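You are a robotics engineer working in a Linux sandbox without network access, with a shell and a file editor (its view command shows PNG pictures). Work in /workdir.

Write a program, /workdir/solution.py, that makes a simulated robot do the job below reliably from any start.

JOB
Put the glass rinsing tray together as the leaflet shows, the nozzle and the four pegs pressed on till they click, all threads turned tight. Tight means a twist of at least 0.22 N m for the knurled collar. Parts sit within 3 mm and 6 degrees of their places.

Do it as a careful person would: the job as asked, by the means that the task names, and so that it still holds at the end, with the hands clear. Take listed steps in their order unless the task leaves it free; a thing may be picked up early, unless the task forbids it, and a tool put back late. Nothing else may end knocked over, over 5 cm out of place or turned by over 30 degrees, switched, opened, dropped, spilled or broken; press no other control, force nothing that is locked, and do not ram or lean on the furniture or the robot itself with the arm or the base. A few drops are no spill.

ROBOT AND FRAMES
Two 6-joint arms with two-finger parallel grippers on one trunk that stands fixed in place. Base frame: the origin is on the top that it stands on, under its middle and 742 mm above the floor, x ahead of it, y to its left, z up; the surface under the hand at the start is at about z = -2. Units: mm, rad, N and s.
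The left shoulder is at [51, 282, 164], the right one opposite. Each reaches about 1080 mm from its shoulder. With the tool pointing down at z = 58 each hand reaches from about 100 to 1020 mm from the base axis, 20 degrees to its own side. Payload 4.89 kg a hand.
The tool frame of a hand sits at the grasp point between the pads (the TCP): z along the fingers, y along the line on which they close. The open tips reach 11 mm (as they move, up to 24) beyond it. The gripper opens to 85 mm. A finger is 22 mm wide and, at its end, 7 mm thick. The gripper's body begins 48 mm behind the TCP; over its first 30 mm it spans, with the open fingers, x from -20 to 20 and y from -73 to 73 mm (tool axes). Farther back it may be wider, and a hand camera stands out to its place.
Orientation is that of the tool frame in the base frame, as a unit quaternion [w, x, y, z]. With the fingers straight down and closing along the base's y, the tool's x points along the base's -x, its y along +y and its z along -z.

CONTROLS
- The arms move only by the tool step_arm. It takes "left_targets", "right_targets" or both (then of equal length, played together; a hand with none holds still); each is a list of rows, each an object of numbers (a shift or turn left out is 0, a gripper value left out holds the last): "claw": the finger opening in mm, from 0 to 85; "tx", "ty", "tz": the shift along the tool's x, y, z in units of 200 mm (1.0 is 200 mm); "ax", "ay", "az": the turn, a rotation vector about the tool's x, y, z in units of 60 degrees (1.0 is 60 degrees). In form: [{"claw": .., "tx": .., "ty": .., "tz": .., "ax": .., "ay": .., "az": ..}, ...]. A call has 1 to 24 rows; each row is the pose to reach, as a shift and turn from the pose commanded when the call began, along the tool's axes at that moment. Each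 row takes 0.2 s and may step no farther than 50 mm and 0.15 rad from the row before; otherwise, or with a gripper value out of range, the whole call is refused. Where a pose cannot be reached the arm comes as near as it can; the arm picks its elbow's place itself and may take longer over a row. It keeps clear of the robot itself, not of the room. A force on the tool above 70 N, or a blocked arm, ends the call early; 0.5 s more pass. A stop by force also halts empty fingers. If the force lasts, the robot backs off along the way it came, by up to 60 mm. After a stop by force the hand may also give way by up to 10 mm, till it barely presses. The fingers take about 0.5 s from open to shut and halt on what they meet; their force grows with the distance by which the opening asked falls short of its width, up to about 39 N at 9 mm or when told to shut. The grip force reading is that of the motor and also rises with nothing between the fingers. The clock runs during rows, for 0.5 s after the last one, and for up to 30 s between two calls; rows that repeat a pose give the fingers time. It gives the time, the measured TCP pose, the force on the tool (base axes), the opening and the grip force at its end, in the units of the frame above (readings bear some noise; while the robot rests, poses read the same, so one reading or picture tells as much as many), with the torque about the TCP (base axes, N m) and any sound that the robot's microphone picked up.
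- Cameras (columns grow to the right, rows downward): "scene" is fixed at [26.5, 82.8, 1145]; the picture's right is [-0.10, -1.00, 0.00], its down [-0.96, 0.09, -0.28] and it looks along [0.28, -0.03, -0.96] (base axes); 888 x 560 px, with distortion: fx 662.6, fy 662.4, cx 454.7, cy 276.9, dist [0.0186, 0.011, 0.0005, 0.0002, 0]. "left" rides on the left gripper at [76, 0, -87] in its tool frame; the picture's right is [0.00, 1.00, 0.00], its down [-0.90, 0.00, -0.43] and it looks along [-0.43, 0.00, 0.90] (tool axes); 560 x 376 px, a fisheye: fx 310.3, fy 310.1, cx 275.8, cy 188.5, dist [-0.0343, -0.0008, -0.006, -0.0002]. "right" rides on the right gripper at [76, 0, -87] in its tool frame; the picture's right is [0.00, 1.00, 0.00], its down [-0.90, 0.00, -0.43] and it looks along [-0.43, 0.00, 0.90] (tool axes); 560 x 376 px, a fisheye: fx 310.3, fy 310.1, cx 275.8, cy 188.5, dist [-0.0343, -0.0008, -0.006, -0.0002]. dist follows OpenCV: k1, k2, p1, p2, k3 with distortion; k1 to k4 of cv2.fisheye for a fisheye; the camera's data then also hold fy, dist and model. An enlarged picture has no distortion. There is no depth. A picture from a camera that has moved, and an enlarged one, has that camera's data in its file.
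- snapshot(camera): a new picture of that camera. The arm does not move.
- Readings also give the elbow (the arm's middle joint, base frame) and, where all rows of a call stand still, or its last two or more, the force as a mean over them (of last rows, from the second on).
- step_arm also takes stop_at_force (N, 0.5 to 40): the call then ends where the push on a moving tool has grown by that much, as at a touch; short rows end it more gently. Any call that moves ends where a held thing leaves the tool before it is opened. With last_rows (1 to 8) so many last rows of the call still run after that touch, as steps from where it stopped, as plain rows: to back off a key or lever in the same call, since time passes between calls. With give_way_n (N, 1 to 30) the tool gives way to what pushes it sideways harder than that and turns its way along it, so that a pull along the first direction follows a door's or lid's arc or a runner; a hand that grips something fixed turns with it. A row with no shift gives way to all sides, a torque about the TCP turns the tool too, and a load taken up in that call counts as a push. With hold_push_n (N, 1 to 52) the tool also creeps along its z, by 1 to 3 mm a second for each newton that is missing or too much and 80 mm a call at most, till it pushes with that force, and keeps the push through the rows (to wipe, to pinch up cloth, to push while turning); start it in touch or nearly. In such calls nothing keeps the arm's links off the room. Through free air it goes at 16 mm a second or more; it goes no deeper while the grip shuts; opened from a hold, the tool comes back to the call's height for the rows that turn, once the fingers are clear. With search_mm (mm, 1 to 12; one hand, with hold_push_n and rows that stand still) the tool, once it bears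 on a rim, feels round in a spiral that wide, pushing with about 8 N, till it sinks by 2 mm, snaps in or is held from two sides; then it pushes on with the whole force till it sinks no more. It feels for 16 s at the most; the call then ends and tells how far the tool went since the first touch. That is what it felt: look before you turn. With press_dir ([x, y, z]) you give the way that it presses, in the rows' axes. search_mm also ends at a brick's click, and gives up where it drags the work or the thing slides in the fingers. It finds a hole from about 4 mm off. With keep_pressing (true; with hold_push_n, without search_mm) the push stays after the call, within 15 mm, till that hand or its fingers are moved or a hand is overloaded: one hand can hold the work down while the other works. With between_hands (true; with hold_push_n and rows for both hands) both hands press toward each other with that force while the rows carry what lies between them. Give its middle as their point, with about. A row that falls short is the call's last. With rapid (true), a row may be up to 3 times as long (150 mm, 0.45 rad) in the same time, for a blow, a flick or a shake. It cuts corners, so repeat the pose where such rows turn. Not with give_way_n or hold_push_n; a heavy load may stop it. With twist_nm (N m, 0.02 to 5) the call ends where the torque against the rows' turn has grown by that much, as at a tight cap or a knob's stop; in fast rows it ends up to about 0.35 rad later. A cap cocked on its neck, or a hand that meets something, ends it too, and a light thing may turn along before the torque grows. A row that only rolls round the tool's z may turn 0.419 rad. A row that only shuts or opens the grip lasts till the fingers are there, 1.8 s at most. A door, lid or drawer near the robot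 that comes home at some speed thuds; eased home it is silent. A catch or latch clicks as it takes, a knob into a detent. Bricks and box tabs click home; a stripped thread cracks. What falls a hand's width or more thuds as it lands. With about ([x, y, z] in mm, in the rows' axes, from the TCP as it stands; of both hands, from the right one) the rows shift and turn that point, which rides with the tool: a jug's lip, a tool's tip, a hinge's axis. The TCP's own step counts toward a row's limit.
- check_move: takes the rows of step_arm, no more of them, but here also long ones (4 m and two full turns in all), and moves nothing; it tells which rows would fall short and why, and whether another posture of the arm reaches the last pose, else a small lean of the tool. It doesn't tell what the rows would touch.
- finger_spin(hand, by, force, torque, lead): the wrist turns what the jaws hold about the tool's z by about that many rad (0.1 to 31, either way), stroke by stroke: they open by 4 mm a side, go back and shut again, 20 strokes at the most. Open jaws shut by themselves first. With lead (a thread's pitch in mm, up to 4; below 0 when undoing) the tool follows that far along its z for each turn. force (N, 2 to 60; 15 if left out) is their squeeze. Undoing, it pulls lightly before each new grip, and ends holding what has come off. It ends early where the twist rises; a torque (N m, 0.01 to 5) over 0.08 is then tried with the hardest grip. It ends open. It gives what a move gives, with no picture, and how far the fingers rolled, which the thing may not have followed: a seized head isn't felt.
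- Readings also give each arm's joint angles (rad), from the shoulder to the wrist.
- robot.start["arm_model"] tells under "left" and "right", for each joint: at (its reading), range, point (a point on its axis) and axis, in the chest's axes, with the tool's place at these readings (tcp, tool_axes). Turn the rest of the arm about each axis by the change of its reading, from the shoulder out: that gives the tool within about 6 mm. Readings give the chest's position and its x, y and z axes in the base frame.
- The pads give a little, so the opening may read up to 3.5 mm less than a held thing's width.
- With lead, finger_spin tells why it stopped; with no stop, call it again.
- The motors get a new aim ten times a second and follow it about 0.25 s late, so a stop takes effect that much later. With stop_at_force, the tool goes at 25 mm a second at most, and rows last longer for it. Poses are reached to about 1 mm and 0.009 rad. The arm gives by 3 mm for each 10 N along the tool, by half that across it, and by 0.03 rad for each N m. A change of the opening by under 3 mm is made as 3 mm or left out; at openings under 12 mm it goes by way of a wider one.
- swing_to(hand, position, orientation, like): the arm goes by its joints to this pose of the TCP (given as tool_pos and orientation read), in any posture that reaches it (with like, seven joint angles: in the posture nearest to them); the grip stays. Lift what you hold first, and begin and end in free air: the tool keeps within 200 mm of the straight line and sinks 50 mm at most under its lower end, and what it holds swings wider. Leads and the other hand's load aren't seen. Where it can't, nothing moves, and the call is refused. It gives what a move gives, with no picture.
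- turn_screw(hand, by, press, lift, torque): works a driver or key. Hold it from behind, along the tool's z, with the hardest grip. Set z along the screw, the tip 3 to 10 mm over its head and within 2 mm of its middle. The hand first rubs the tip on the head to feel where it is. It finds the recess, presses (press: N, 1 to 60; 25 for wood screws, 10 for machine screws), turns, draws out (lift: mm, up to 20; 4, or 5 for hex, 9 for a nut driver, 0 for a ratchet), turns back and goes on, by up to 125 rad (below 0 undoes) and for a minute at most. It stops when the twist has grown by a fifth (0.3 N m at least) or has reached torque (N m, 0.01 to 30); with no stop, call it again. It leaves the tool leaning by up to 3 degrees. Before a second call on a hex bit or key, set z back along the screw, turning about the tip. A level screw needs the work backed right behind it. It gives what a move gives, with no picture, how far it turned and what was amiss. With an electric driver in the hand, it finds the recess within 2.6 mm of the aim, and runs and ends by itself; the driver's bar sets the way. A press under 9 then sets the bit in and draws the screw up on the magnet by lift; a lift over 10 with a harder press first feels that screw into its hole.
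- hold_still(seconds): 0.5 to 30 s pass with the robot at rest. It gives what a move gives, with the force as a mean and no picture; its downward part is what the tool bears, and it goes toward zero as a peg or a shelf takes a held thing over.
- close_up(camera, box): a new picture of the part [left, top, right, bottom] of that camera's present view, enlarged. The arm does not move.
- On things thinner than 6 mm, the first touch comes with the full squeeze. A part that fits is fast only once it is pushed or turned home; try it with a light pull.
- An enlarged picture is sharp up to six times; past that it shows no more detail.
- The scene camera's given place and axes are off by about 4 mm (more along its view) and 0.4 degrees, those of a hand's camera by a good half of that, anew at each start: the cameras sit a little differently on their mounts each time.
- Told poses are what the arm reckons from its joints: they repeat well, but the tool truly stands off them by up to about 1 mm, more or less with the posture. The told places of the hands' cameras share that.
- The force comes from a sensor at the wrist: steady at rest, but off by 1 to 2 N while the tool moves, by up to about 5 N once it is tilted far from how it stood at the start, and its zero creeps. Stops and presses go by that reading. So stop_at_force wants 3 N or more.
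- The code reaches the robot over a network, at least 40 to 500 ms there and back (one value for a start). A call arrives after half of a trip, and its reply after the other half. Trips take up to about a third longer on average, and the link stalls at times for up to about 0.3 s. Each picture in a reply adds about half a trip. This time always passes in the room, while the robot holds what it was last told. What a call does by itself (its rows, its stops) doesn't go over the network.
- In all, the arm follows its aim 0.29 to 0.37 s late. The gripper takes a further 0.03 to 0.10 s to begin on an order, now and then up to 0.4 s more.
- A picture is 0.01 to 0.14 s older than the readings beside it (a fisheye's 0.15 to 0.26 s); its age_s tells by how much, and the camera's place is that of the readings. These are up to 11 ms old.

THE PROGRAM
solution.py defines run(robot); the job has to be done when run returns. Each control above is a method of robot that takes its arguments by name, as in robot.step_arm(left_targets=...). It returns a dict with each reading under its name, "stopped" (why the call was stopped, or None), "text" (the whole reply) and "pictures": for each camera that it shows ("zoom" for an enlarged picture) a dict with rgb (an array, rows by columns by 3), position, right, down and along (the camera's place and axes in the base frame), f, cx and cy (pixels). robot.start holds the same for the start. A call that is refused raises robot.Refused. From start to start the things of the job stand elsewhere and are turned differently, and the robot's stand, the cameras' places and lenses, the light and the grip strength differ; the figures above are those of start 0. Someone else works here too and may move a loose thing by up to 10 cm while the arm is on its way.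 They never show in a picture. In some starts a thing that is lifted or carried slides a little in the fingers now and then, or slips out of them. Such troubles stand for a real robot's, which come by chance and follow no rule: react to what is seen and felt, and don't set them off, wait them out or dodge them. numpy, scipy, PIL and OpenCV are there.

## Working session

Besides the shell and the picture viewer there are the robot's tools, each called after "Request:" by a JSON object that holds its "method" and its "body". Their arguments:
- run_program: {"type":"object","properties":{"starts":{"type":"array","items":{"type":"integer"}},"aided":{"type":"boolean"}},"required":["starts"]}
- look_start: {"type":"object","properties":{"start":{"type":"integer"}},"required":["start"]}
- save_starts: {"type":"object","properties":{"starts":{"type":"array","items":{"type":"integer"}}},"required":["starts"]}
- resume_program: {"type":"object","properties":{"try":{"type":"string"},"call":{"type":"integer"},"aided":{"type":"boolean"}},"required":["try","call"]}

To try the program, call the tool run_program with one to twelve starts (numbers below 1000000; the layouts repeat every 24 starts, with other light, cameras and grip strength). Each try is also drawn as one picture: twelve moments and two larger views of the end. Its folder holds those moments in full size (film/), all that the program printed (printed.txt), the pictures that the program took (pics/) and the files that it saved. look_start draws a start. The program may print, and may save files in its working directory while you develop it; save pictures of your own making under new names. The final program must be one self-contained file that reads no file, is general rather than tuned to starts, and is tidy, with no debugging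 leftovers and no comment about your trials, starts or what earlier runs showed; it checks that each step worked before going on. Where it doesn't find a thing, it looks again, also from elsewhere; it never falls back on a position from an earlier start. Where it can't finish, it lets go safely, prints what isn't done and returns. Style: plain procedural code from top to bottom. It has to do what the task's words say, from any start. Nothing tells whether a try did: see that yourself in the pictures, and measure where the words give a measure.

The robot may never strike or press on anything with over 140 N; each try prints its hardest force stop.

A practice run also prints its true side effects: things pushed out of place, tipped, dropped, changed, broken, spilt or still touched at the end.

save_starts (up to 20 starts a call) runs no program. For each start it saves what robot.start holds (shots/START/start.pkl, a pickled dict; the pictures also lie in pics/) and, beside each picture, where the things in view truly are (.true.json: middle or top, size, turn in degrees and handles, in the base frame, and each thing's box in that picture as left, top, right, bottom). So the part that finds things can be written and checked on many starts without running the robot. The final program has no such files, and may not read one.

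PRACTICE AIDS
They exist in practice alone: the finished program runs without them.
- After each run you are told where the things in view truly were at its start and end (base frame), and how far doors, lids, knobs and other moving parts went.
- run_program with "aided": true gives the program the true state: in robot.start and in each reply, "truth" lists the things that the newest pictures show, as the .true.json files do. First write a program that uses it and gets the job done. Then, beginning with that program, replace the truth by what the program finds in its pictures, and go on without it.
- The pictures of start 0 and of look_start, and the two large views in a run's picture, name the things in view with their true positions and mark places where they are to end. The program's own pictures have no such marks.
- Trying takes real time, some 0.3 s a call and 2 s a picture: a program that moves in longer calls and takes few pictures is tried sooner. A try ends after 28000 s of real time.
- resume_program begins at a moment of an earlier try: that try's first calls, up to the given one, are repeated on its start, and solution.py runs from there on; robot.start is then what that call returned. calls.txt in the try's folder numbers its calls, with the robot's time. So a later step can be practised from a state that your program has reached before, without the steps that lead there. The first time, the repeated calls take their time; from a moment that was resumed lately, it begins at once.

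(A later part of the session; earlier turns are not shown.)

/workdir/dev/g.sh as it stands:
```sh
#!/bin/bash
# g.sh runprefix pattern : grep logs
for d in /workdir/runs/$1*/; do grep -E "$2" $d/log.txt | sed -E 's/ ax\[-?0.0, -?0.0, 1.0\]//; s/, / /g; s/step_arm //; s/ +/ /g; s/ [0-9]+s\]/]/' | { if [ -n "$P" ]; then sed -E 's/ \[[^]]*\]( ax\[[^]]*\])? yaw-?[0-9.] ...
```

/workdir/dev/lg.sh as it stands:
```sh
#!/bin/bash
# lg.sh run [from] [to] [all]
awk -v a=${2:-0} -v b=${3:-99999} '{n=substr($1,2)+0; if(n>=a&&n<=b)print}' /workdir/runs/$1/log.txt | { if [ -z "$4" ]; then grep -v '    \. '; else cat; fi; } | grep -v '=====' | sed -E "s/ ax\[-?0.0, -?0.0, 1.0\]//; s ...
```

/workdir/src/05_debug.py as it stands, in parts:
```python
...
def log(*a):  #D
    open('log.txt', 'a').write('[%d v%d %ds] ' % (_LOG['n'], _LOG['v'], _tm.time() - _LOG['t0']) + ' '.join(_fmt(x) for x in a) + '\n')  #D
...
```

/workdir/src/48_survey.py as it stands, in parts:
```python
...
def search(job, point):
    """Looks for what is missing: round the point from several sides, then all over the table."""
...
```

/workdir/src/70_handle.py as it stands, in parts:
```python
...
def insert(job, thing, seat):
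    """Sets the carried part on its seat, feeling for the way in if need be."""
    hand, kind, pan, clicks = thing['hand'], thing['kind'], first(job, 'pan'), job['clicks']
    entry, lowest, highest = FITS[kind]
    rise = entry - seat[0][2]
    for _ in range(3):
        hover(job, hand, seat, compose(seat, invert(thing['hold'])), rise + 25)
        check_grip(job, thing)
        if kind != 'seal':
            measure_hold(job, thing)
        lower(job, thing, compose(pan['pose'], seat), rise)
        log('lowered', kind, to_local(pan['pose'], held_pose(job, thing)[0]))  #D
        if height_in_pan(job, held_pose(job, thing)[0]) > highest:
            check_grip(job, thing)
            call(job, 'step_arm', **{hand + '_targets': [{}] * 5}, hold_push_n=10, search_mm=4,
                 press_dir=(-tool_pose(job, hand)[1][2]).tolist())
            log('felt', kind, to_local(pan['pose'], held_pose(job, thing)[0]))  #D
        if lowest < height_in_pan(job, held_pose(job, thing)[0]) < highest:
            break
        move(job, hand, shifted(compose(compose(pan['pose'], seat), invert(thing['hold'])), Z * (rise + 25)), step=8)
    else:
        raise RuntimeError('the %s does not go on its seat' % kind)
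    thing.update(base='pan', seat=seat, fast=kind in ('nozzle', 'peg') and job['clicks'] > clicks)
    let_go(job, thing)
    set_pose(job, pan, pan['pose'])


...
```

View /workdir/start0/pics/000_scene.png

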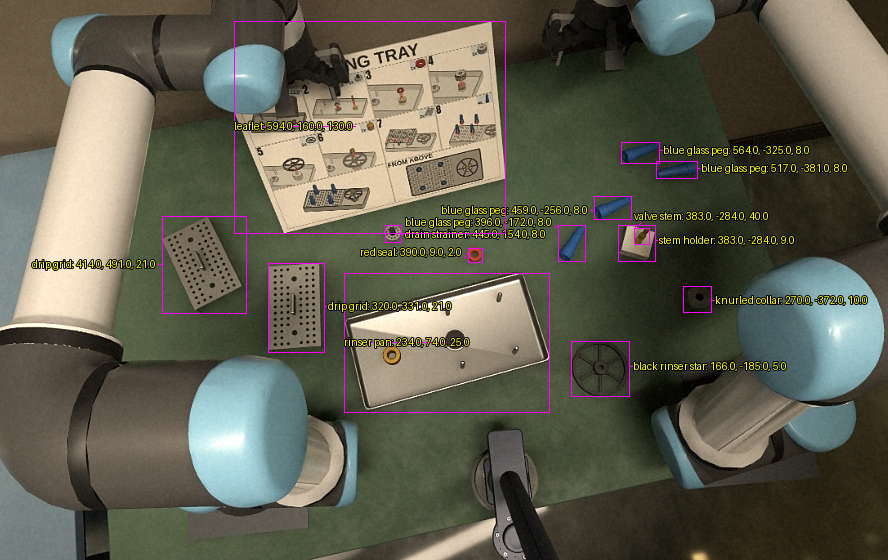

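```bash
cd /workdir && ls runs | tail -30; ls runs/020_start48; P=1 W=150 dev/g.sh 020_start48 'peg' | tail -40; cat dev/load.py dev/show.py dev/ov.py
```

```text
012_start5
013_start5
014_start5
015_start5
016_start2
016_start5
016_start9
017_start12
017_start16
017_start5
017_start9
018_start1
018_start12
018_start19
018_start5
018_start6
018_start9
019_start6
020_start48
020_start49
020_start50
020_start51
020_start53
020_start54
020_start60
020_start61
020_start63
020_start68
020_start69
020_start71
calls.txt
film
film.png
job_117.pkl
job_149.pkl
job_179.pkl
job_231.pkl
job_322.pkl
job_330.pkl
job_361.pkl
job_406.pkl
job_439.pkl
job_470.pkl
job_513.pkl
job_558.pkl
job_595.pkl
job_601.pkl
log.txt
pics
printed.txt
solution.py
views.pkl
48 [470 v90] plan peg 4.88 right [-0.6 -0.25 0.9 0.65 1.57 0.0]
48 [470 v90] plan peg 3.64 right [-0.6 -0.25 0.9 0.65 1.57 0.0]
48 [478 v92] confirm peg 0.8 moved [0.44 -0.02 0.0] ERR [-0.8 0.4 -0.3] tilt 94 yaw 53.0
48 [482 v93] confirm peg 0.86 moved [1.32 -0.24 0.0] ERR [0.3 -0.1 -0.3] tilt 94 yaw 53.0
48 [491 v95] held peg 0.68 ERR [-0.7 0.0 -0.3] tilt 1 yaw 115.0
48 [491 v95] slid peg 0.8 [0.33 -0.15 -0.53] [-0.1 -0.89 -0.0] ERR [-1.0 -0.2 -0.8] tilt 1 yaw 115.0
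48 [493 v95] lowered peg [-107.82 -48.11 45.76]
48 [502 v97] leaning peg 0.96 ERR [-0.7 -0.5 -0.4] tilt 0 yaw 115.0
48 [512 v97] pressed peg 22.7 [0.08 0.01 -0.68] 1 [0.17 -0.35 0.0]
48 [513 v97] BUILT peg ERR [-0.9 -0.3 -0.5] tilt 0 yaw 115.0
48 [513 v97] ===== built peg
48 [513 v97] plan peg 4.18 right [-0.6 -0.25 0.9 0.65 1.57 0.0]
48 [513 v97] plan peg 7.03 left [-1.4 -0.25 0.9 0.65 1.57 0.0]
48 [513 v97] plan peg 4.12 right [-0.6 -0.25 0.9 0.65 1.57 0.0]
48 [520 v99] confirm peg 0.86 moved [-2.57 -0.05 0.0] ERR [-1.2 1.4 -0.3] tilt 94 yaw 17.0
48 [524 v100] confirm peg 0.83 moved [1.09 -0.71 0.0] ERR [-0.1 0.7 -0.3] tilt 94 yaw 17.0
48 [535 v102] held peg 0.58 ERR [0.3 -0.7 -1.1] tilt 2 yaw -80.0
48 [537 v102] lowered peg [-107.67 47.17 48.48]
48 [546 v104] leaning peg 0.78 ERR [-1.9 0.1 -3.6] tilt 1 yaw -80.0
48 [557 v104] pressed peg 23.5 [0.32 -0.57 -0.4] 1 [-0.25 0.77 0.0]
48 [558 v104] BUILT peg ERR [-0.5 -0.1 -0.7] tilt 0 yaw -79.0
48 [558 v104] ===== built peg
48 [558 v104] plan peg 3.93 right [-0.6 -0.25 0.9 0.65 1.57 0.0]
48 [558 v104] plan peg 5.14 right [-0.6 -0.25 0.9 0.65 1.57 0.0]
48 [565 v106] confirm peg 0.82 moved [1.01 -0.21 -0.0] ERR [-1.0 1.2 -0.3] tilt 94 yaw 21.0
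48 [571 v107] confirm peg 0.83 moved [0.89 -0.58 0.0] ERR [-0.2 0.6 -0.3] tilt 94 yaw 21.0
48 [582 v109] held peg 0.81 ERR [-0.5 0.4 -0.6] tilt 1 yaw -95.0
48 [584 v109] lowered peg [-15.01 -48.05 48.84]
48 [593 v111] leaning peg 0.18 ERR [-20.6 96.9 5.6] tilt 0 yaw 115.0
48 [595 v111] TROUBLE peg the peg is not on its seat
48 [601 v112] found peg 0.52 1 ERR [12.2 3.8 -3.0] tilt 94 yaw -72.0
48 [601 v112] plan peg inf
48 [601 v112] plan peg inf
48 [601 v112] TROUBLE peg no hand can bring the peg
48 [601 v112] plan peg inf
48 [601 v112] plan peg inf
48 [601 v112] TROUBLE peg no hand can bring the peg
48 [601 v112] plan peg inf
48 [601 v112] plan peg inf
48 [601 v112] TROUBLE peg no hand can bring the peg
import glob,sys,pickle,json
sys.path.insert(0,'/workdir/dev')
for _f in sorted(glob.glob('/workdir/src/[0-8]*.py')):
    exec(compile(open(_f).read(),_f,'exec'))
def draw(view,sc=1,g=0.6):
    im=(255*(view['rgb'][:,:,::-1]/255.)**g).astype(np.uint8)
    im=cv2.resize(im,None,fx=sc,fy=sc,interpolation=cv2.INTER_CUBIC)
    if 'last' in view:
        px,n,o,f,_=view['last']
        for p,a,b in zip(px,o,f):
            cv2.circle(im,tuple((((p+.5)*sc-.5)*16).astype(int).tolist()),20,(0,255,0) if b and abs(a)<1 else ((0,255,255) if b else (255,0,255)),-1,cv2.LINE_AA,4)
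    return im
def tile(ims,cols):
    h=max(i.shape[0] for i in ims); w=max(i.shape[1] for i in ims)
    M=np.zeros((-(-len(ims)//cols)*h,cols*w,3),np.uint8)
    for k,i in enumerate(ims):
        r,c=divmod(k,cols); M[r*h:r*h+i.shape[0],c*w:c*w+i.shape[1]]=i
    return M
def views(run):
    out=[];f=open(run+'/views.pkl','rb')
    while True:
        try:v=pickle.load(f)
        except EOFError:break
        v['rgb']=cv2.imdecode(v['rgb'],1);out.append(v)
    return out
def log(*a): 
    if VERBOSE: print(' '.join(_fmt(x) for x in a))
VERBOSE=False
NAMES={'rinser pan':'pan','drain strainer':'strainer','valve stem':'stem','red seal':'seal','black rinser star':'star','drip grid':'grid','knurled collar':'collar','spray nozzle':'nozzle','blue glass peg':'peg','stem holder':'holder','leaflet':'leaflet'}
def truths(V):
    out={}
    for v in V:
        for t in v['truth'] or []:
            out[(t['name'],tuple(np.round(np.array(t['centre'])/6)))]=t
    res=[]
    for t in out.values():
        if not any(r['name']==t['name'] and length(np.array(r['centre'])-t['centre'])<8 for r in res): res.append(t)
    return res
def survey_run(s): return glob.glob(f'/workdir/runs/00[89]_start{s}')[0]
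def true_pose(t,flip=False):
    k=NAMES[t['name']]
    if k=='peg':
        a=np.radians(t['yaw']+(90 if flip else -90));R=turn(Z*a)@turn(Y*np.radians(t['tilt']))
        return np.array(t['centre'])-35.5*R[:,2],R
    return upright(*t['centre'][:2],t['foot_top_z'][0],np.radians(t['yaw']))
exec(open('/workdir/dev/load.py').read())
run=glob.glob('/workdir/runs/'+sys.argv[1]+'*')[0];sc=float(sys.argv[2])
V=views(run)
ims=[]
for a in sys.argv[3:]:
    im=draw(V[int(a)-1],sc,0.8);cv2.putText(im,'v'+a,(3,14),0,.5,(0,255,255));ims.append(im)
cv2.imwrite('/workdir/v/a.png',tile(ims,min(len(ims),int(1500/560/sc))))
"""ov.py run scale start:view:kind ... : fits the kind from its true pose and draws it"""
exec(open('/workdir/dev/load.py').read())
ims=[];C={}
for a in sys.argv[3:]:
    s,n,k=a.split(':')
    if s not in C: C[s]=views(glob.glob('/workdir/runs/%s_start%s'%(sys.argv[1],s))[0])
    v=C[s][int(n)-1]
    T=[t for t in v['truth'] if NAMES.get(t['name']) in SHAPES]
    t=min((t for t in T if NAMES[t['name']]==k),key=lambda t:length(project(v,np.array(t['centre']))-v['centre']))
    scr=[(true_pose(o),SHAPES[NAMES[o['name']]]['blocks']) for o in T if o is not t]
    p,sh=max((fit(v,k,true_pose(t,f),(1,1,.5,0,0,.01),scr) for f in (0,1)),key=lambda r:r[1]); p,sh=fit(v,k,p,(.2,.2,.1,0,0,.002),scr)
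    im=draw(v,float(sys.argv[2]),0.8);cv2.putText(im,'%s %.2f'%(a,sh),(3,14),0,.5,(0,255,255));ims.append(im)
cv2.imwrite('/workdir/v/a.png',tile(ims,min(len(ims),int(1700/560/float(sys.argv[2])))))
```

```bash
cd /workdir && for d in runs/020_*; do grep -B2 -A0 -E 'lowered peg|felt peg' $d/log.txt | grep -E 'lowered|felt|step_arm' | sed -E "s/, / /g; s/step_arm //; s/ +/ /g; s/ [0-9]+s\]/]/; s/ T \[[^]]*\]//; s/\{[^}]*\}//" | paste - - | sed "s/^/$(basename $d | sed 's/.*start//') /" | cut -c1-170; done; grep -A3 -h 'search_mm' runs/020_*/log.txt | grep '!' | cut -c1-330
```

```text
48 [493 v95] . right 17  [286.6 -29.5 65.3] F [0.9 -0.8 0.4] w 23.9 41.9	[493 v95] lowered peg [-107.82 -48.11 45.76]
48 [537 v102] . right 17  [219.5 -37.3 69.6] F [0.3 2.8 0.1] w 23.9 41.3	[537 v102] lowered peg [-107.67 47.17 48.48]
48 [584 v109] . right 17  [297.7 67.3 69.3] F [1.0 2.4 -0.2] w 23.9 41.8	[584 v109] lowered peg [-15.01 -48.05 48.84]
49 [532 v102] . right 17  [345.3 -100.0 70.4] F [-3.2 -0.3 -0.8] w 24.0 38.4	[532 v102] lowered peg [-107.79 -48.51 48.34]
49 [578 v109] . right 17  [337.2 -219.1 69.0] F [0.9 0.6 -2.6] w 24.0 37.4	[578 v109] lowered peg [-108.0 47.24 47.76]
49 [622 v116] . right 17  [251.3 -77.0 69.5] F [-2.6 0.4 -0.4] w 24.0 37.6	[622 v116] lowered peg [-15.23 -48.31 48.29]
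49 [689 v126] . right 17  [239.7 -168.8 72.4] F [-2.4 0.8 0.1] w 22.8 37.8	[689 v126] lowered peg [-15.31 46.7 50.59]
50 [506 v100] . right 17  [205.2 89.3 73.9] F [-0.8 1.4 2.0] w 24.1 35.8	[506 v100] lowered peg [-108.15 -48.22 50.78]
50 [550 v107] . right 17  [298.6 89.1 74.4] F [-1.5 0.7 1.4] w 24.1 35.9	[550 v107] lowered peg [-107.12 47.95 52.02]
50 [551 v107] . right 5  [297.4 90.1 62.5] F [-1.0 1.2 2.5] w 24.1 35.4	[551 v107] felt peg [-108.97 46.58 40.55]
50 [577 v112] . left 17  [215.7 1.3 70.5] F [-0.7 0.0 1.7] w 24.1 35.9	[577 v112] lowered peg [-13.62 -47.42 51.79]
50 [578 v112] . left 5  [215.5 1.4 65.4] F [0.1 0.3 2.3] w 24.1 36.0	[578 v112] felt peg [-13.59 -47.6 46.69]
50 [623 v119] . right 17  [306.7 -2.8 67.1] F [-1.3 0.2 2.4] w 24.1 35.1	[623 v119] lowered peg [-14.54 47.18 49.49]
51 [508 v101] . right 17  [250.0 76.8 64.5] F [1.2 -1.5 -2.9] w 23.9 44.0	[508 v101] lowered peg [-107.71 -47.41 46.11]
51 [551 v108] . right 17  [363.6 64.5 65.9] F [0.8 -1.6 0.9] w 23.9 43.8	[551 v108] lowered peg [-108.09 48.76 48.79]
51 [617 v118] . right 17  [235.6 -13.4 69.2] F [1.5 -1.6 1.4] w 23.9 43.7	[617 v118] lowered peg [-14.49 -47.85 50.84]
51 [685 v128] . right 17  [353.4 -23.4 68.0] F [-0.2 -1.6 1.2] w 23.9 44.6	[685 v128] lowered peg [-15.43 47.62 49.0]
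51 [747 v139] . right 17  [354.9 -22.2 67.7] F [-0.4 -1.9 1.2] w 23.9 43.8	[747 v139] lowered peg [-15.27 47.66 49.08]
51 [807 v150] . left 17  [331.3 -11.2 69.4] F [-1.3 0.9 -0.8] w 23.9 43.7	[807 v150] lowered peg [-14.88 48.28 49.42]
51 [846 v158] . left 17  [353.0 -28.2 62.9] F [2.0 -2.5 -0.4] w 23.9 43.6	[846 v158] lowered peg [-14.8 48.12 49.3]
53 [484 v95] . right 17  [150.8 20.5 75.8] F [-2.1 0.7 2.1] w 24.0 40.9	[484 v95] lowered peg [-107.43 -48.15 51.21]
53 [485 v95] . right 5  [151.6 21.3 68.5] F [-1.4 0.1 1.9] w 24.0 40.9	[485 v95] felt peg [-108.18 -47.76 44.36]
53 [528 v102] . right 17  [180.9 127.8 72.8] F [1.4 1.7 -2.5] w 24.0 40.8	[528 v102] lowered peg [-107.25 48.45 48.17]
53 [576 v109] . right 17  [220.5 -3.5 70.9] F [-0.4 -0.4 -1.0] w 23.2 40.3	[576 v109] lowered peg [-14.75 -47.84 45.68]
53 [619 v116] . left 17  [272.2 103.3 72.3] F [-0.2 -1.6 -0.7] w 24.0 40.4	[619 v116] lowered peg [-14.88 47.87 48.72]
54 [505 v101] . right 17  [354.0 103.2 67.9] F [2.8 -0.4 -4.8] w 24.1 39.8	[505 v101] lowered peg [-108.34 -47.34 46.31]
54 [548 v108] . right 17  [336.6 11.4 67.8] F [1.5 0.4 -3.0] w 24.1 39.7	[548 v108] lowered peg [-108.09 47.75 46.93]
54 [593 v115] . left 17  [264.5 110.6 68.0] F [0.5 -0.5 0.9] w 24.1 39.5	[593 v115] lowered peg [-14.88 -48.08 49.77]
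54 [659 v125] . right 17  [247.4 18.9 69.4] F [1.5 0.9 -2.6] w 24.1 39.6	[659 v125] lowered peg [-14.51 48.01 47.15]
60 [584 v117] . right 17  [344.3 129.7 70.1] F [-1.9 0.5 0.5] w 24.2 36.1	[584 v117] lowered peg [-108.15 -49.21 47.5]
60 [629 v124] . right 17  [365.3 42.9 70.9] F [-2.5 2.4 0.9] w 23.8 36.2	[629 v124] lowered peg [-108.29 47.38 50.11]
60 [673 v131] . right 17  [256.5 96.4 69.0] F [-2.4 0.4 0.8] w 23.8 35.6	[673 v131] lowered peg [-14.88 -47.88 48.61]
60 [760 v145] . right 17  [277.3 11.4 67.1] F [-2.0 2.3 -2.6] w 23.8 35.6	[760 v145] lowered peg [-14.72 47.3 46.36]
63 [515 v101] . right 17  [97.5 89.4 75.8] F [2.7 -0.2 1.6] w 24.1 49.1	[515 v101] lowered peg [-108.0 -47.9 48.27]
63 [580 v111] . right 17  [87.2 175.8 78.4] F [-0.2 -0.4 1.6] w 24.1 49.0	[580 v111] lowered peg [-107.67 47.38 50.18]
63 [629 v118] . right 17  [180.3 76.9 71.7] F [-0.6 -0.5 1.2] w 24.1 48.8	[629 v118] lowered peg [-15.59 -48.02 50.32]
63 [696 v131] . left 17  [180.6 78.5 76.4] F [0.1 -0.6 0.2] w 24.1 48.9	[696 v131] lowered peg [-15.14 -49.07 48.41]
63 [762 v141] . right 17  [173.4 175.9 78.5] F [-0.6 0.2 0.1] w 24.1 48.7	[762 v141] lowered peg [-14.99 47.94 47.79]
71 [483 v95] . right 17  [208.9 2.9 72.6] F [1.4 2.7 1.5] w 24.0 38.0	[483 v95] lowered peg [-108.05 -47.99 49.92]
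71 [542 v106] . left 17  [234.6 13.1 73.1] F [-1.2 -0.6 1.2] w 24.0 37.6	[542 v106] lowered peg [-107.66 -48.6 49.05]
71 [586 v115] . right 17  [237.4 14.1 69.4] F [0.3 -0.8 -0.1] w 24.0 37.9	[586 v115] lowered peg [-107.78 -47.94 50.46]
71 [651 v125] . right 17  [328.8 8.4 69.8] F [1.6 -0.1 -4.7] w 24.0 38.1	[651 v125] lowered peg [-107.79 47.33 46.83]
71 [719 v135] . left 17  [237.2 -74.7 73.5] F [-1.4 1.9 1.1] w 24.0 37.7	[719 v135] lowered peg [-15.23 -47.92 50.19]
71 [781 v146] . left 17  [236.9 -74.9 72.8] F [-1.8 -1.0 1.6] w 24.0 38.0	[781 v146] lowered peg [-14.67 -47.3 48.8]
71 [851 v156] . right 17  [331.7 -80.7 72.4] F [0.4 -0.1 0.0] w 24.0 38.3	[851 v156] lowered peg [-15.04 47.69 49.25]
[141 v41 341s]    ! stopped in row 5 (right hand): it sank and bears again, or is held from two sides; the commanded pose is now the measured one | the right tool went since the first touch: [-0.3, -2.0, -21.9]
[551 v107 1049s]    ! stopped in row 5 (right hand): it sank and bears again, or is held from two sides; the commanded pose is now the measured one | the right tool went since the first touch: [-0.6, 0.2, -7.0] ; heard: snap
[578 v112 1115s]    ! stopped in row 5 (left hand): it sank and bears again, or is held from two sides; the commanded pose is now the measured one | the left tool went since the first touch: [-0.2, 0.2, -3.5]
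[485 v95 908s]    ! stopped in row 5 (right hand): it sank and bears again, or is held from two sides; the commanded pose is now the measured one | the right tool went since the first touch: [0.9, 0.9, -5.0]
[139 v41 299s]    ! stopped in row 5 (right hand): it sank and bears again, or is held from two sides; the commanded pose is now the measured one | the right tool went since the first touch: [-1.0, -1.4, -0.1]
[544 v108 950s]    ! stopped in row 5 (right hand): it sank and bears again, or is held from two sides; the commanded pose is now the measured one | the right tool went since the first touch: [0.6, 0.5, -9.8]
[140 v41 354s]    ! stopped in row 5 (right hand): it sank and bears again, or is held from two sides; the commanded pose is now the measured one | the right tool went since the first touch: [1.0, 0.0, -14.9]
[149 v43 373s]    ! stopped in row 5 (right hand): it sank and bears again, or is held from two sides; the commanded pose is now the measured one | the right tool went since the first touch: [2.5, 1.2, -5.8]
[452 v91 789s]    ! None | the left tool went since the first touch: [-0.7, 0.9, -0.1]
[461 v93 832s]    ! None | the left tool went since the first touch: [-0.5, 0.7, -0.1]
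[470 v95 872s]    ! None | the left tool went since the first touch: [-0.4, 0.5, 0.0]
```

```bash
cd /workdir && P=1 W=130 dev/g.sh 020_ 'TROUBLE|slid' | grep -v 'no hand can'; P=1 W=130 dev/g.sh 018_ 'TROUBLE'
```

```text
48 [138 v41] slid stem 0.84 [-2.68 0.0 -0.44] [-0.32 2.35 0.01] ERR [-0.5 -1.9 -0.3] tilt 0 yaw -50.0
48 [491 v95] slid peg 0.8 [0.33 -0.15 -0.53] [-0.1 -0.89 -0.0] ERR [-1.0 -0.2 -0.8] tilt 1 yaw 115.0
48 [595 v111] TROUBLE peg the peg is not on its seat
49 [418 v79] TROUBLE grid the arm stopped on its way: stopped in row 16 (left hand): the held thing left the tool; the commanded pose
49 [497 v95] slid grid 0.88 [-0.45 0.38 -6.26] [-0.06 0.17 -0.16] ERR [-0.6 -0.2 0.6] tilt 0 yaw 165.0
49 [576 v109] slid peg 0.65 [1.15 -0.25 -0.01] [0.41 -2.31 0.01] ERR [0.8 -0.8 -0.2] tilt 1 yaw -135.0
49 [620 v116] slid peg 0.78 [0.97 0.07 -0.4] [0.13 -1.63 0.0] ERR [-0.4 0.8 -0.5] tilt 1 yaw 30.0
50 [338 v66] TROUBLE star the star is not in the fingers
50 [440 v85] TROUBLE grid the grid is not in the fingers
50 [504 v100] slid peg 0.73 [2.44 0.22 -0.6] [0.02 -4.9 0.0] ERR [0.1 -0.1 -0.1] tilt 1 yaw -100.0
50 [548 v107] slid peg 0.79 [3.53 0.36 -0.32] [0.52 -6.07 0.05] ERR [0.0 -0.0 -0.4] tilt 1 yaw -130.0
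51 [240 v60] TROUBLE collar the collar is no longer where it was
51 [696 v130] TROUBLE peg the peg is not on its seat
51 [758 v141] TROUBLE peg the peg is not on its seat
51 [818 v152] TROUBLE peg the peg is not on its seat
51 [857 v160] TROUBLE peg the peg is not on its seat
53 [574 v109] slid peg 0.83 [1.17 -0.11 0.44] [-0.46 -4.39 -0.04] ERR [-1.1 -1.1 -0.3] tilt 1 yaw 144.0
54 [127 v39] TROUBLE stem the stem is no longer where it was
54 [546 v108] slid peg 0.84 [1.15 -0.13 0.31] [-0.0 -2.14 0.0] ERR [-0.1 0.3 0.8] tilt 1 yaw 129.0
60 [196 v54] TROUBLE seal the seal is not in the fingers
60 [219 v60] TROUBLE seal the seal is not in the fingers
60 [291 v72] TROUBLE collar the collar is not in the fingers
60 [438 v89] TROUBLE nozzle the arm stopped on its way: stopped in row 5 (right hand): the held thing left the tool; the commanded po
60 [550 v110] slid grid 0.88 [-11.27 0.06 1.17] [-0.11 17.51 -0.17] ERR [-0.3 -0.3 0.7] tilt 18 yaw 19.0
60 [582 v117] slid peg 0.78 [3.22 -0.02 -1.13] [-0.53 -4.53 -0.05] ERR [1.2 0.6 -0.6] tilt 1 yaw -176.0
60 [671 v131] slid peg 0.67 [1.2 -0.03 -0.8] [-0.55 -2.41 -0.02] ERR [0.1 -0.5 -0.3] tilt 2 yaw -168.0
60 [710 v136] TROUBLE peg the peg is not in the fingers
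61 [348 v68] slid star 0.82 [-0.62 0.11 0.79] [-0.08 0.25 -0.0] ERR [-0.7 0.3 1.3] tilt 0 yaw -58.0
61 [354 v68] TROUBLE star the arm fell short of its aim
61 [356 v68] TROUBLE star the arm fell short of its aim
61 [358 v68] TROUBLE star the arm fell short of its aim
61 [360 v68] TROUBLE star the arm fell short of its aim
63 [161 v46] TROUBLE strainer the strainer is no longer where it was
63 [640 v120] TROUBLE peg the peg is not on its seat
63 [760 v141] slid peg 0.75 [2.21 -0.04 -1.23] [-0.71 -4.52 -0.06] ERR [-0.5 -0.8 -0.5] tilt 1 yaw 165.0
68 [167 v49] TROUBLE stem the stem is not seen on its seat
68 [244 v69] TROUBLE stem the stem could not be taken
68 [325 v89] TROUBLE stem the stem could not be taken
68 [353 v95] TROUBLE stem the stem is not in the fingers
69 [196 v54] TROUBLE seal the arm stopped on its way: stopped in row 4 (left hand): the held thing left the tool; the commanded pose 
69 [270 v66] TROUBLE collar the collar is no longer where it was
69 [398 v80] slid star 0.87 [-0.28 0.28 0.87] [0.02 0.45 0.0] ERR [-0.3 -0.3 1.5] tilt 0 yaw 33.0
69 [425 v85] TROUBLE nozzle the arm stopped on its way: stopped in row 4 (left hand): the held thing left the tool; the commanded pos
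69 [467 v95] slid nozzle 0.59 [-0.69 0.48 3.13] [-0.04 -1.26 -0.0] ERR [0.3 -0.7 2.8] tilt 179 yaw -172.0
69 [471 v95] TROUBLE nozzle the nozzle does not go on its seat
69 [498 v100] slid nozzle 0.63 [7.18 0.29 -3.07] [-0.04 -11.13 -0.01] ERR [4.9 5.3 -3.8] tilt 180 yaw -142.0
69 [509 v101] TROUBLE nozzle the nozzle is not on its seat
71 [494 v97] TROUBLE peg the peg is not on its seat
71 [553 v108] TROUBLE peg the peg is not on its seat
71 [717 v135] slid peg 0.73 [-0.41 -0.32 -0.36] [0.44 2.41 -0.02] ERR [-0.8 -0.4 -0.0] tilt 2 yaw 34.0
71 [730 v137] TROUBLE peg the peg is not on its seat
1 [508 v103] TROUBLE peg the peg is not on its seat
1 [588 v128] TROUBLE peg the peg was not found
1 [765 v171] TROUBLE peg no hand can bring the peg
1 [767 v171] TROUBLE peg no hand can bring the peg
1 [769 v171] TROUBLE peg no hand can bring the peg
12 [427 v85] TROUBLE grid the arm stopped on its way: stopped in row 5 (left hand): the held thing left the tool; the commanded pose 
12 [479 v95] TROUBLE grid there is no clear way for the arm
12 [481 v95] TROUBLE grid there is no clear way for the arm
12 [483 v95] TROUBLE grid there is no clear way for the arm
5 [194 v54] TROUBLE seal the seal is not in the fingers
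5 [212 v58] TROUBLE seal there is no clear way for the arm
5 [232 v62] TROUBLE seal the seal is not in the fingers
6 [521 v106] TROUBLE peg the peg is not in the fingers
6 [541 v110] TROUBLE peg the peg is not in the fingers
6 [562 v114] TROUBLE peg the peg is not in the fingers
9 [613 v119] TROUBLE peg the arm stopped on its way: stopped in row 3 (left hand): the held thing left the tool; the commanded pose 
```

```bash
cd /workdir && python3 - <<'E'
import glob,re,collections
D=collections.defaultdict(list);S=collections.defaultdict(list);L=collections.defaultdict(list)
for f in glob.glob('runs/020_*/log.txt'):
    w=None
    for l in open(f):
        m=re.search(r' w ([\d.]+) ([\d.]+)$',l)
        if m: w=(float(m[1]),float(m[2]))
        m=re.search(r'lowered (\w+) \[(.*)\]',l)
        if m: D[m[1]].append(w); L[m[1]].append(float(m[2].split(',')[2]))
        m=re.search(r'held (\w+) .* yaw\S+ ([\d.]+) ERR',l)
        if m: S[m[1]].append(float(m[2]))
for k in D: print(k,sorted(x[0] for x in D[k]),'\n   z',sorted(round(x,1) for x in L[k]) if k!='peg' else '','\n   share',sorted(S[k]))
print(D['seal'])
E
W=170 dev/lg.sh 020_start69 425 470 | head -30
```

```text
stem [7.9, 7.9, 11.5, 11.7, 11.9, 11.9, 11.9, 12.0, 12.0, 12.0, 12.0, 12.0, 12.1] 
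   z [11.0, 11.4, 11.5, 11.9, 12.1, 12.3, 12.6, 12.9, 12.9, 16.9, 31.6, 32.3, 33.2] 
   share [0.2, 0.2, 0.57, 0.57, 0.65, 0.66, 0.67, 0.68, 0.69, 0.71, 0.71, 0.73, 0.73]
strainer [11.5, 11.6, 11.9, 11.9, 11.9, 12.0, 12.0, 12.0, 12.0, 12.1, 12.1] 
   z [11.2, 11.5, 11.6, 11.8, 11.9, 12.0, 12.0, 12.2, 12.3, 12.3, 12.3] 
   share [0.71, 0.76, 0.78, 0.79, 0.79, 0.84, 0.85, 0.85, 0.86, 0.86, 0.91]
seal [24.8, 24.8, 24.9, 25.2, 25.5, 25.5, 25.6, 25.6, 25.6, 25.7, 25.7] 
   z [34.2, 51.6, 53.0, 55.0, 55.1, 55.2, 55.4, 55.8, 55.9, 56.7, 58.9] 
   share []
collar [40.5, 40.8, 40.8, 41.5, 41.5, 41.6, 41.8, 41.9, 42.0, 42.1, 42.2] 
   z [28.9, 29.0, 29.4, 29.5, 29.5, 29.7, 29.9, 30.7, 30.9, 31.1, 31.6] 
   share [0.81, 0.81, 0.84, 0.85, 0.89, 0.91, 0.91, 0.92, 0.93, 0.95, 0.96]
star [23.1, 23.2, 23.2, 23.9, 23.9, 24.0, 24.0, 24.0, 24.1, 24.1, 24.2] 
   z [57.8, 58.4, 58.8, 58.9, 59.2, 59.3, 59.3, 59.3, 59.4, 59.4, 60.0] 
   share [0.7, 0.7, 0.72, 0.74, 0.82, 0.83, 0.84, 0.84, 0.86, 0.87, 0.9]
nozzle [17.5, 17.6, 17.6, 17.6, 17.9, 18.0, 18.0, 18.0, 18.0, 18.0, 18.0, 18.0, 18.0] 
   z [79.4, 79.8, 80.2, 80.3, 80.4, 80.6, 80.8, 81.2, 81.5, 82.0, 84.5, 84.7, 87.6] 
   share [0.47, 0.5, 0.5, 0.54, 0.65, 0.67, 0.69, 0.71, 0.72, 0.74, 0.74, 0.76, 0.76]
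grid [0.0, 5.9, 5.9, 5.9, 6.0, 6.0, 6.0, 6.0, 6.0, 6.0, 6.1, 6.1, 6.1, 6.1, 6.1, 6.1, 6.1, 35.9, 35.9] 
   z [11.2, 11.4, 11.5, 11.7, 12.1, 12.2, 12.2, 12.2, 12.2, 12.4, 12.4, 12.4, 12.6, 12.6, 12.9, 12.9, 13.2, 31.0, 59.1] 
   share [0.15, 0.16, 0.18, 0.76, 0.77, 0.77, 0.8, 0.83, 0.84, 0.84, 0.85, 0.87, 0.89, 0.89, 0.91, 0.91, 0.92, 0.94, 0.96]
peg [22.8, 23.2, 23.8, 23.8, 23.8, 23.9, 23.9, 23.9, 23.9, 23.9, 23.9, 23.9, 23.9, 23.9, 23.9, 24.0, 24.0, 24.0, 24.0, 24.0, 24.0, 24.0, 24.0, 24.0, 24.0, 24.0, 24.0, 24.0, 24.1, 24.1, 24.1, 24.1, 24.1, 24.1, 24.1, 24.1, 24.1, 24.1, 24.1, 24.1, 24.1, 24.2] 
   z  
   share [0.48, 0.52, 0.53, 0.54, 0.57, 0.58, 0.58, 0.59, 0.61, 0.61, 0.61, 0.62, 0.63, 0.63, 0.63, 0.64, 0.64, 0.65, 0.65, 0.65, 0.66, 0.66, 0.68, 0.68, 0.68, 0.68, 0.69, 0.69, 0.69, 0.69, 0.69, 0.71, 0.71, 0.71, 0.73, 0.73, 0.74, 0.76, 0.79, 0.81, 0.81, 0.83]
[(25.5, 10.8), (24.8, 6.9), (25.7, 10.3), (25.2, 8.2), (24.9, 7.0), (25.6, 9.0), (25.5, 14.2), (25.6, 9.8), (24.8, 5.1), (25.7, 9.9), (25.6, 12.7)]
[425 v85] ! stopped in row 4 (left hand): the held thing left the tool | 
[425 v85] TROUBLE nozzle the arm stopped on its way: stopped in row 4 (left hand): the held thing left the tool
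[429 v86] found nozzle [420.99 230.53 -2.14] yaw0.0 0.78 0 ERR [1.0 -0.5 0.4] tilt 180 yaw -131.0
[429 v86] plan nozzle 3.08 left [-0.6 -0.25 0.9 0.65 1.57 0.0] [-0.01 0.0 30.39] ax[0.0 0.0 -1.0] yaw165.0
[433 v87] confirm pan [255.6 41.57 -2.06] yaw-85.9 0.86 moved [0.09 0.1 0.07] ERR [-0.4 -0.4 0.4] tilt 0 yaw -86.0
[436 v88] confirm nozzle [421.85 230.46 -2.14] yaw0.0 0.66 moved [0.86 -0.07 0.0] ERR [1.8 -0.5 0.4] tilt 180 yaw -131.0
[440 v89] confirm nozzle [421.93 230.49 -2.14] yaw0.0 0.55 moved [0.09 0.03 0.0] ERR [1.9 -0.5 0.4] tilt 180 yaw -131.0
[447 v90] confirm pan [255.39 41.74 -1.77] yaw-85.8 0.77 moved [-0.21 0.17 0.3] ERR [-0.6 -0.3 0.7] tilt 0 yaw -86.0
[449 v91] held nozzle [263.69 -54.94 106.46] ax[-0.004 0.001 1.0] yaw-40.8 0.5 ERR [0.7 -0.9 -0.0] tilt 179 yaw -172.0
[451 v91] ! stopped in row 9 (left hand): touch
[451 v91] lowered nozzle [96.01 0.08 84.53]
[452 v91] ! None | the left tool went since the first touch: [-0.7 0.9 -0.1]
[452 v91] felt nozzle [95.38 -0.22 84.43]
[456 v92] confirm pan [255.28 41.73 -2.06] yaw-85.9 0.79 moved [-0.11 -0.0 -0.3] ERR [-0.7 -0.3 0.4] tilt 0 yaw -86.0
[458 v93] held nozzle [262.18 -54.26 107.66] ax[0.003 0.001 1.0] yaw-40.8 0.54 ERR [1.2 -1.2 0.2] tilt 180 yaw -172.0
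[460 v93] ! stopped in row 9 (left hand): touch
[460 v93] lowered nozzle [95.53 0.02 84.72]
[461 v93] ! None | the left tool went since the first touch: [-0.5 0.7 -0.1]
[461 v93] felt nozzle [95.36 -0.22 84.62]
[465 v94] confirm pan [255.4 41.94 -2.07] yaw-85.8 0.78 moved [0.12 0.21 -0.01] ERR [-0.6 -0.1 0.4] tilt 0 yaw -86.0
[467 v95] held nozzle [262.38 -54.82 107.16] ax[-0.0 0.003 1.0] yaw-40.8 0.47 ERR [0.4 -1.8 -0.3] tilt 179 yaw -172.0
[467 v95] slid nozzle [262.39 -53.98 110.29] ax[-0.012 0.022 1.0] yaw-40.8 0.59 [-0.69 0.48 3.13] [-0.04 -1.26 -0.0] ERR [0.3 -0.7 2.8] tilt 179 yaw -172.0
[469 v95] ! stopped in row 7 (left hand): touch
[469 v95] lowered nozzle [95.93 0.08 87.59]
[470 v95] ! None | the left tool went since the first touch: [-0.4 0.5 0.0]
[470 v95] felt nozzle [95.71 -0.19 87.58]
```

```bash
cd /workdir && grep -E 'confirm nozzle|held nozzle' runs/020_start69/log.txt | cut -c1-30 | head; python3 dev/show.py 020_start69 0.8 84 85 89 91
```

```text
[416 v84 712s] confirm nozzle 
[420 v85 715s] confirm nozzle 
[436 v88 733s] confirm nozzle 
[440 v89 736s] confirm nozzle 
[449 v91 748s] held nozzle [26
[458 v93 795s] held nozzle [26
[467 v95 837s] held nozzle [26
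[485 v97 893s] confirm nozzle 
[489 v98 896s] confirm nozzle 
[498 v100 907s] held nozzle [2
```

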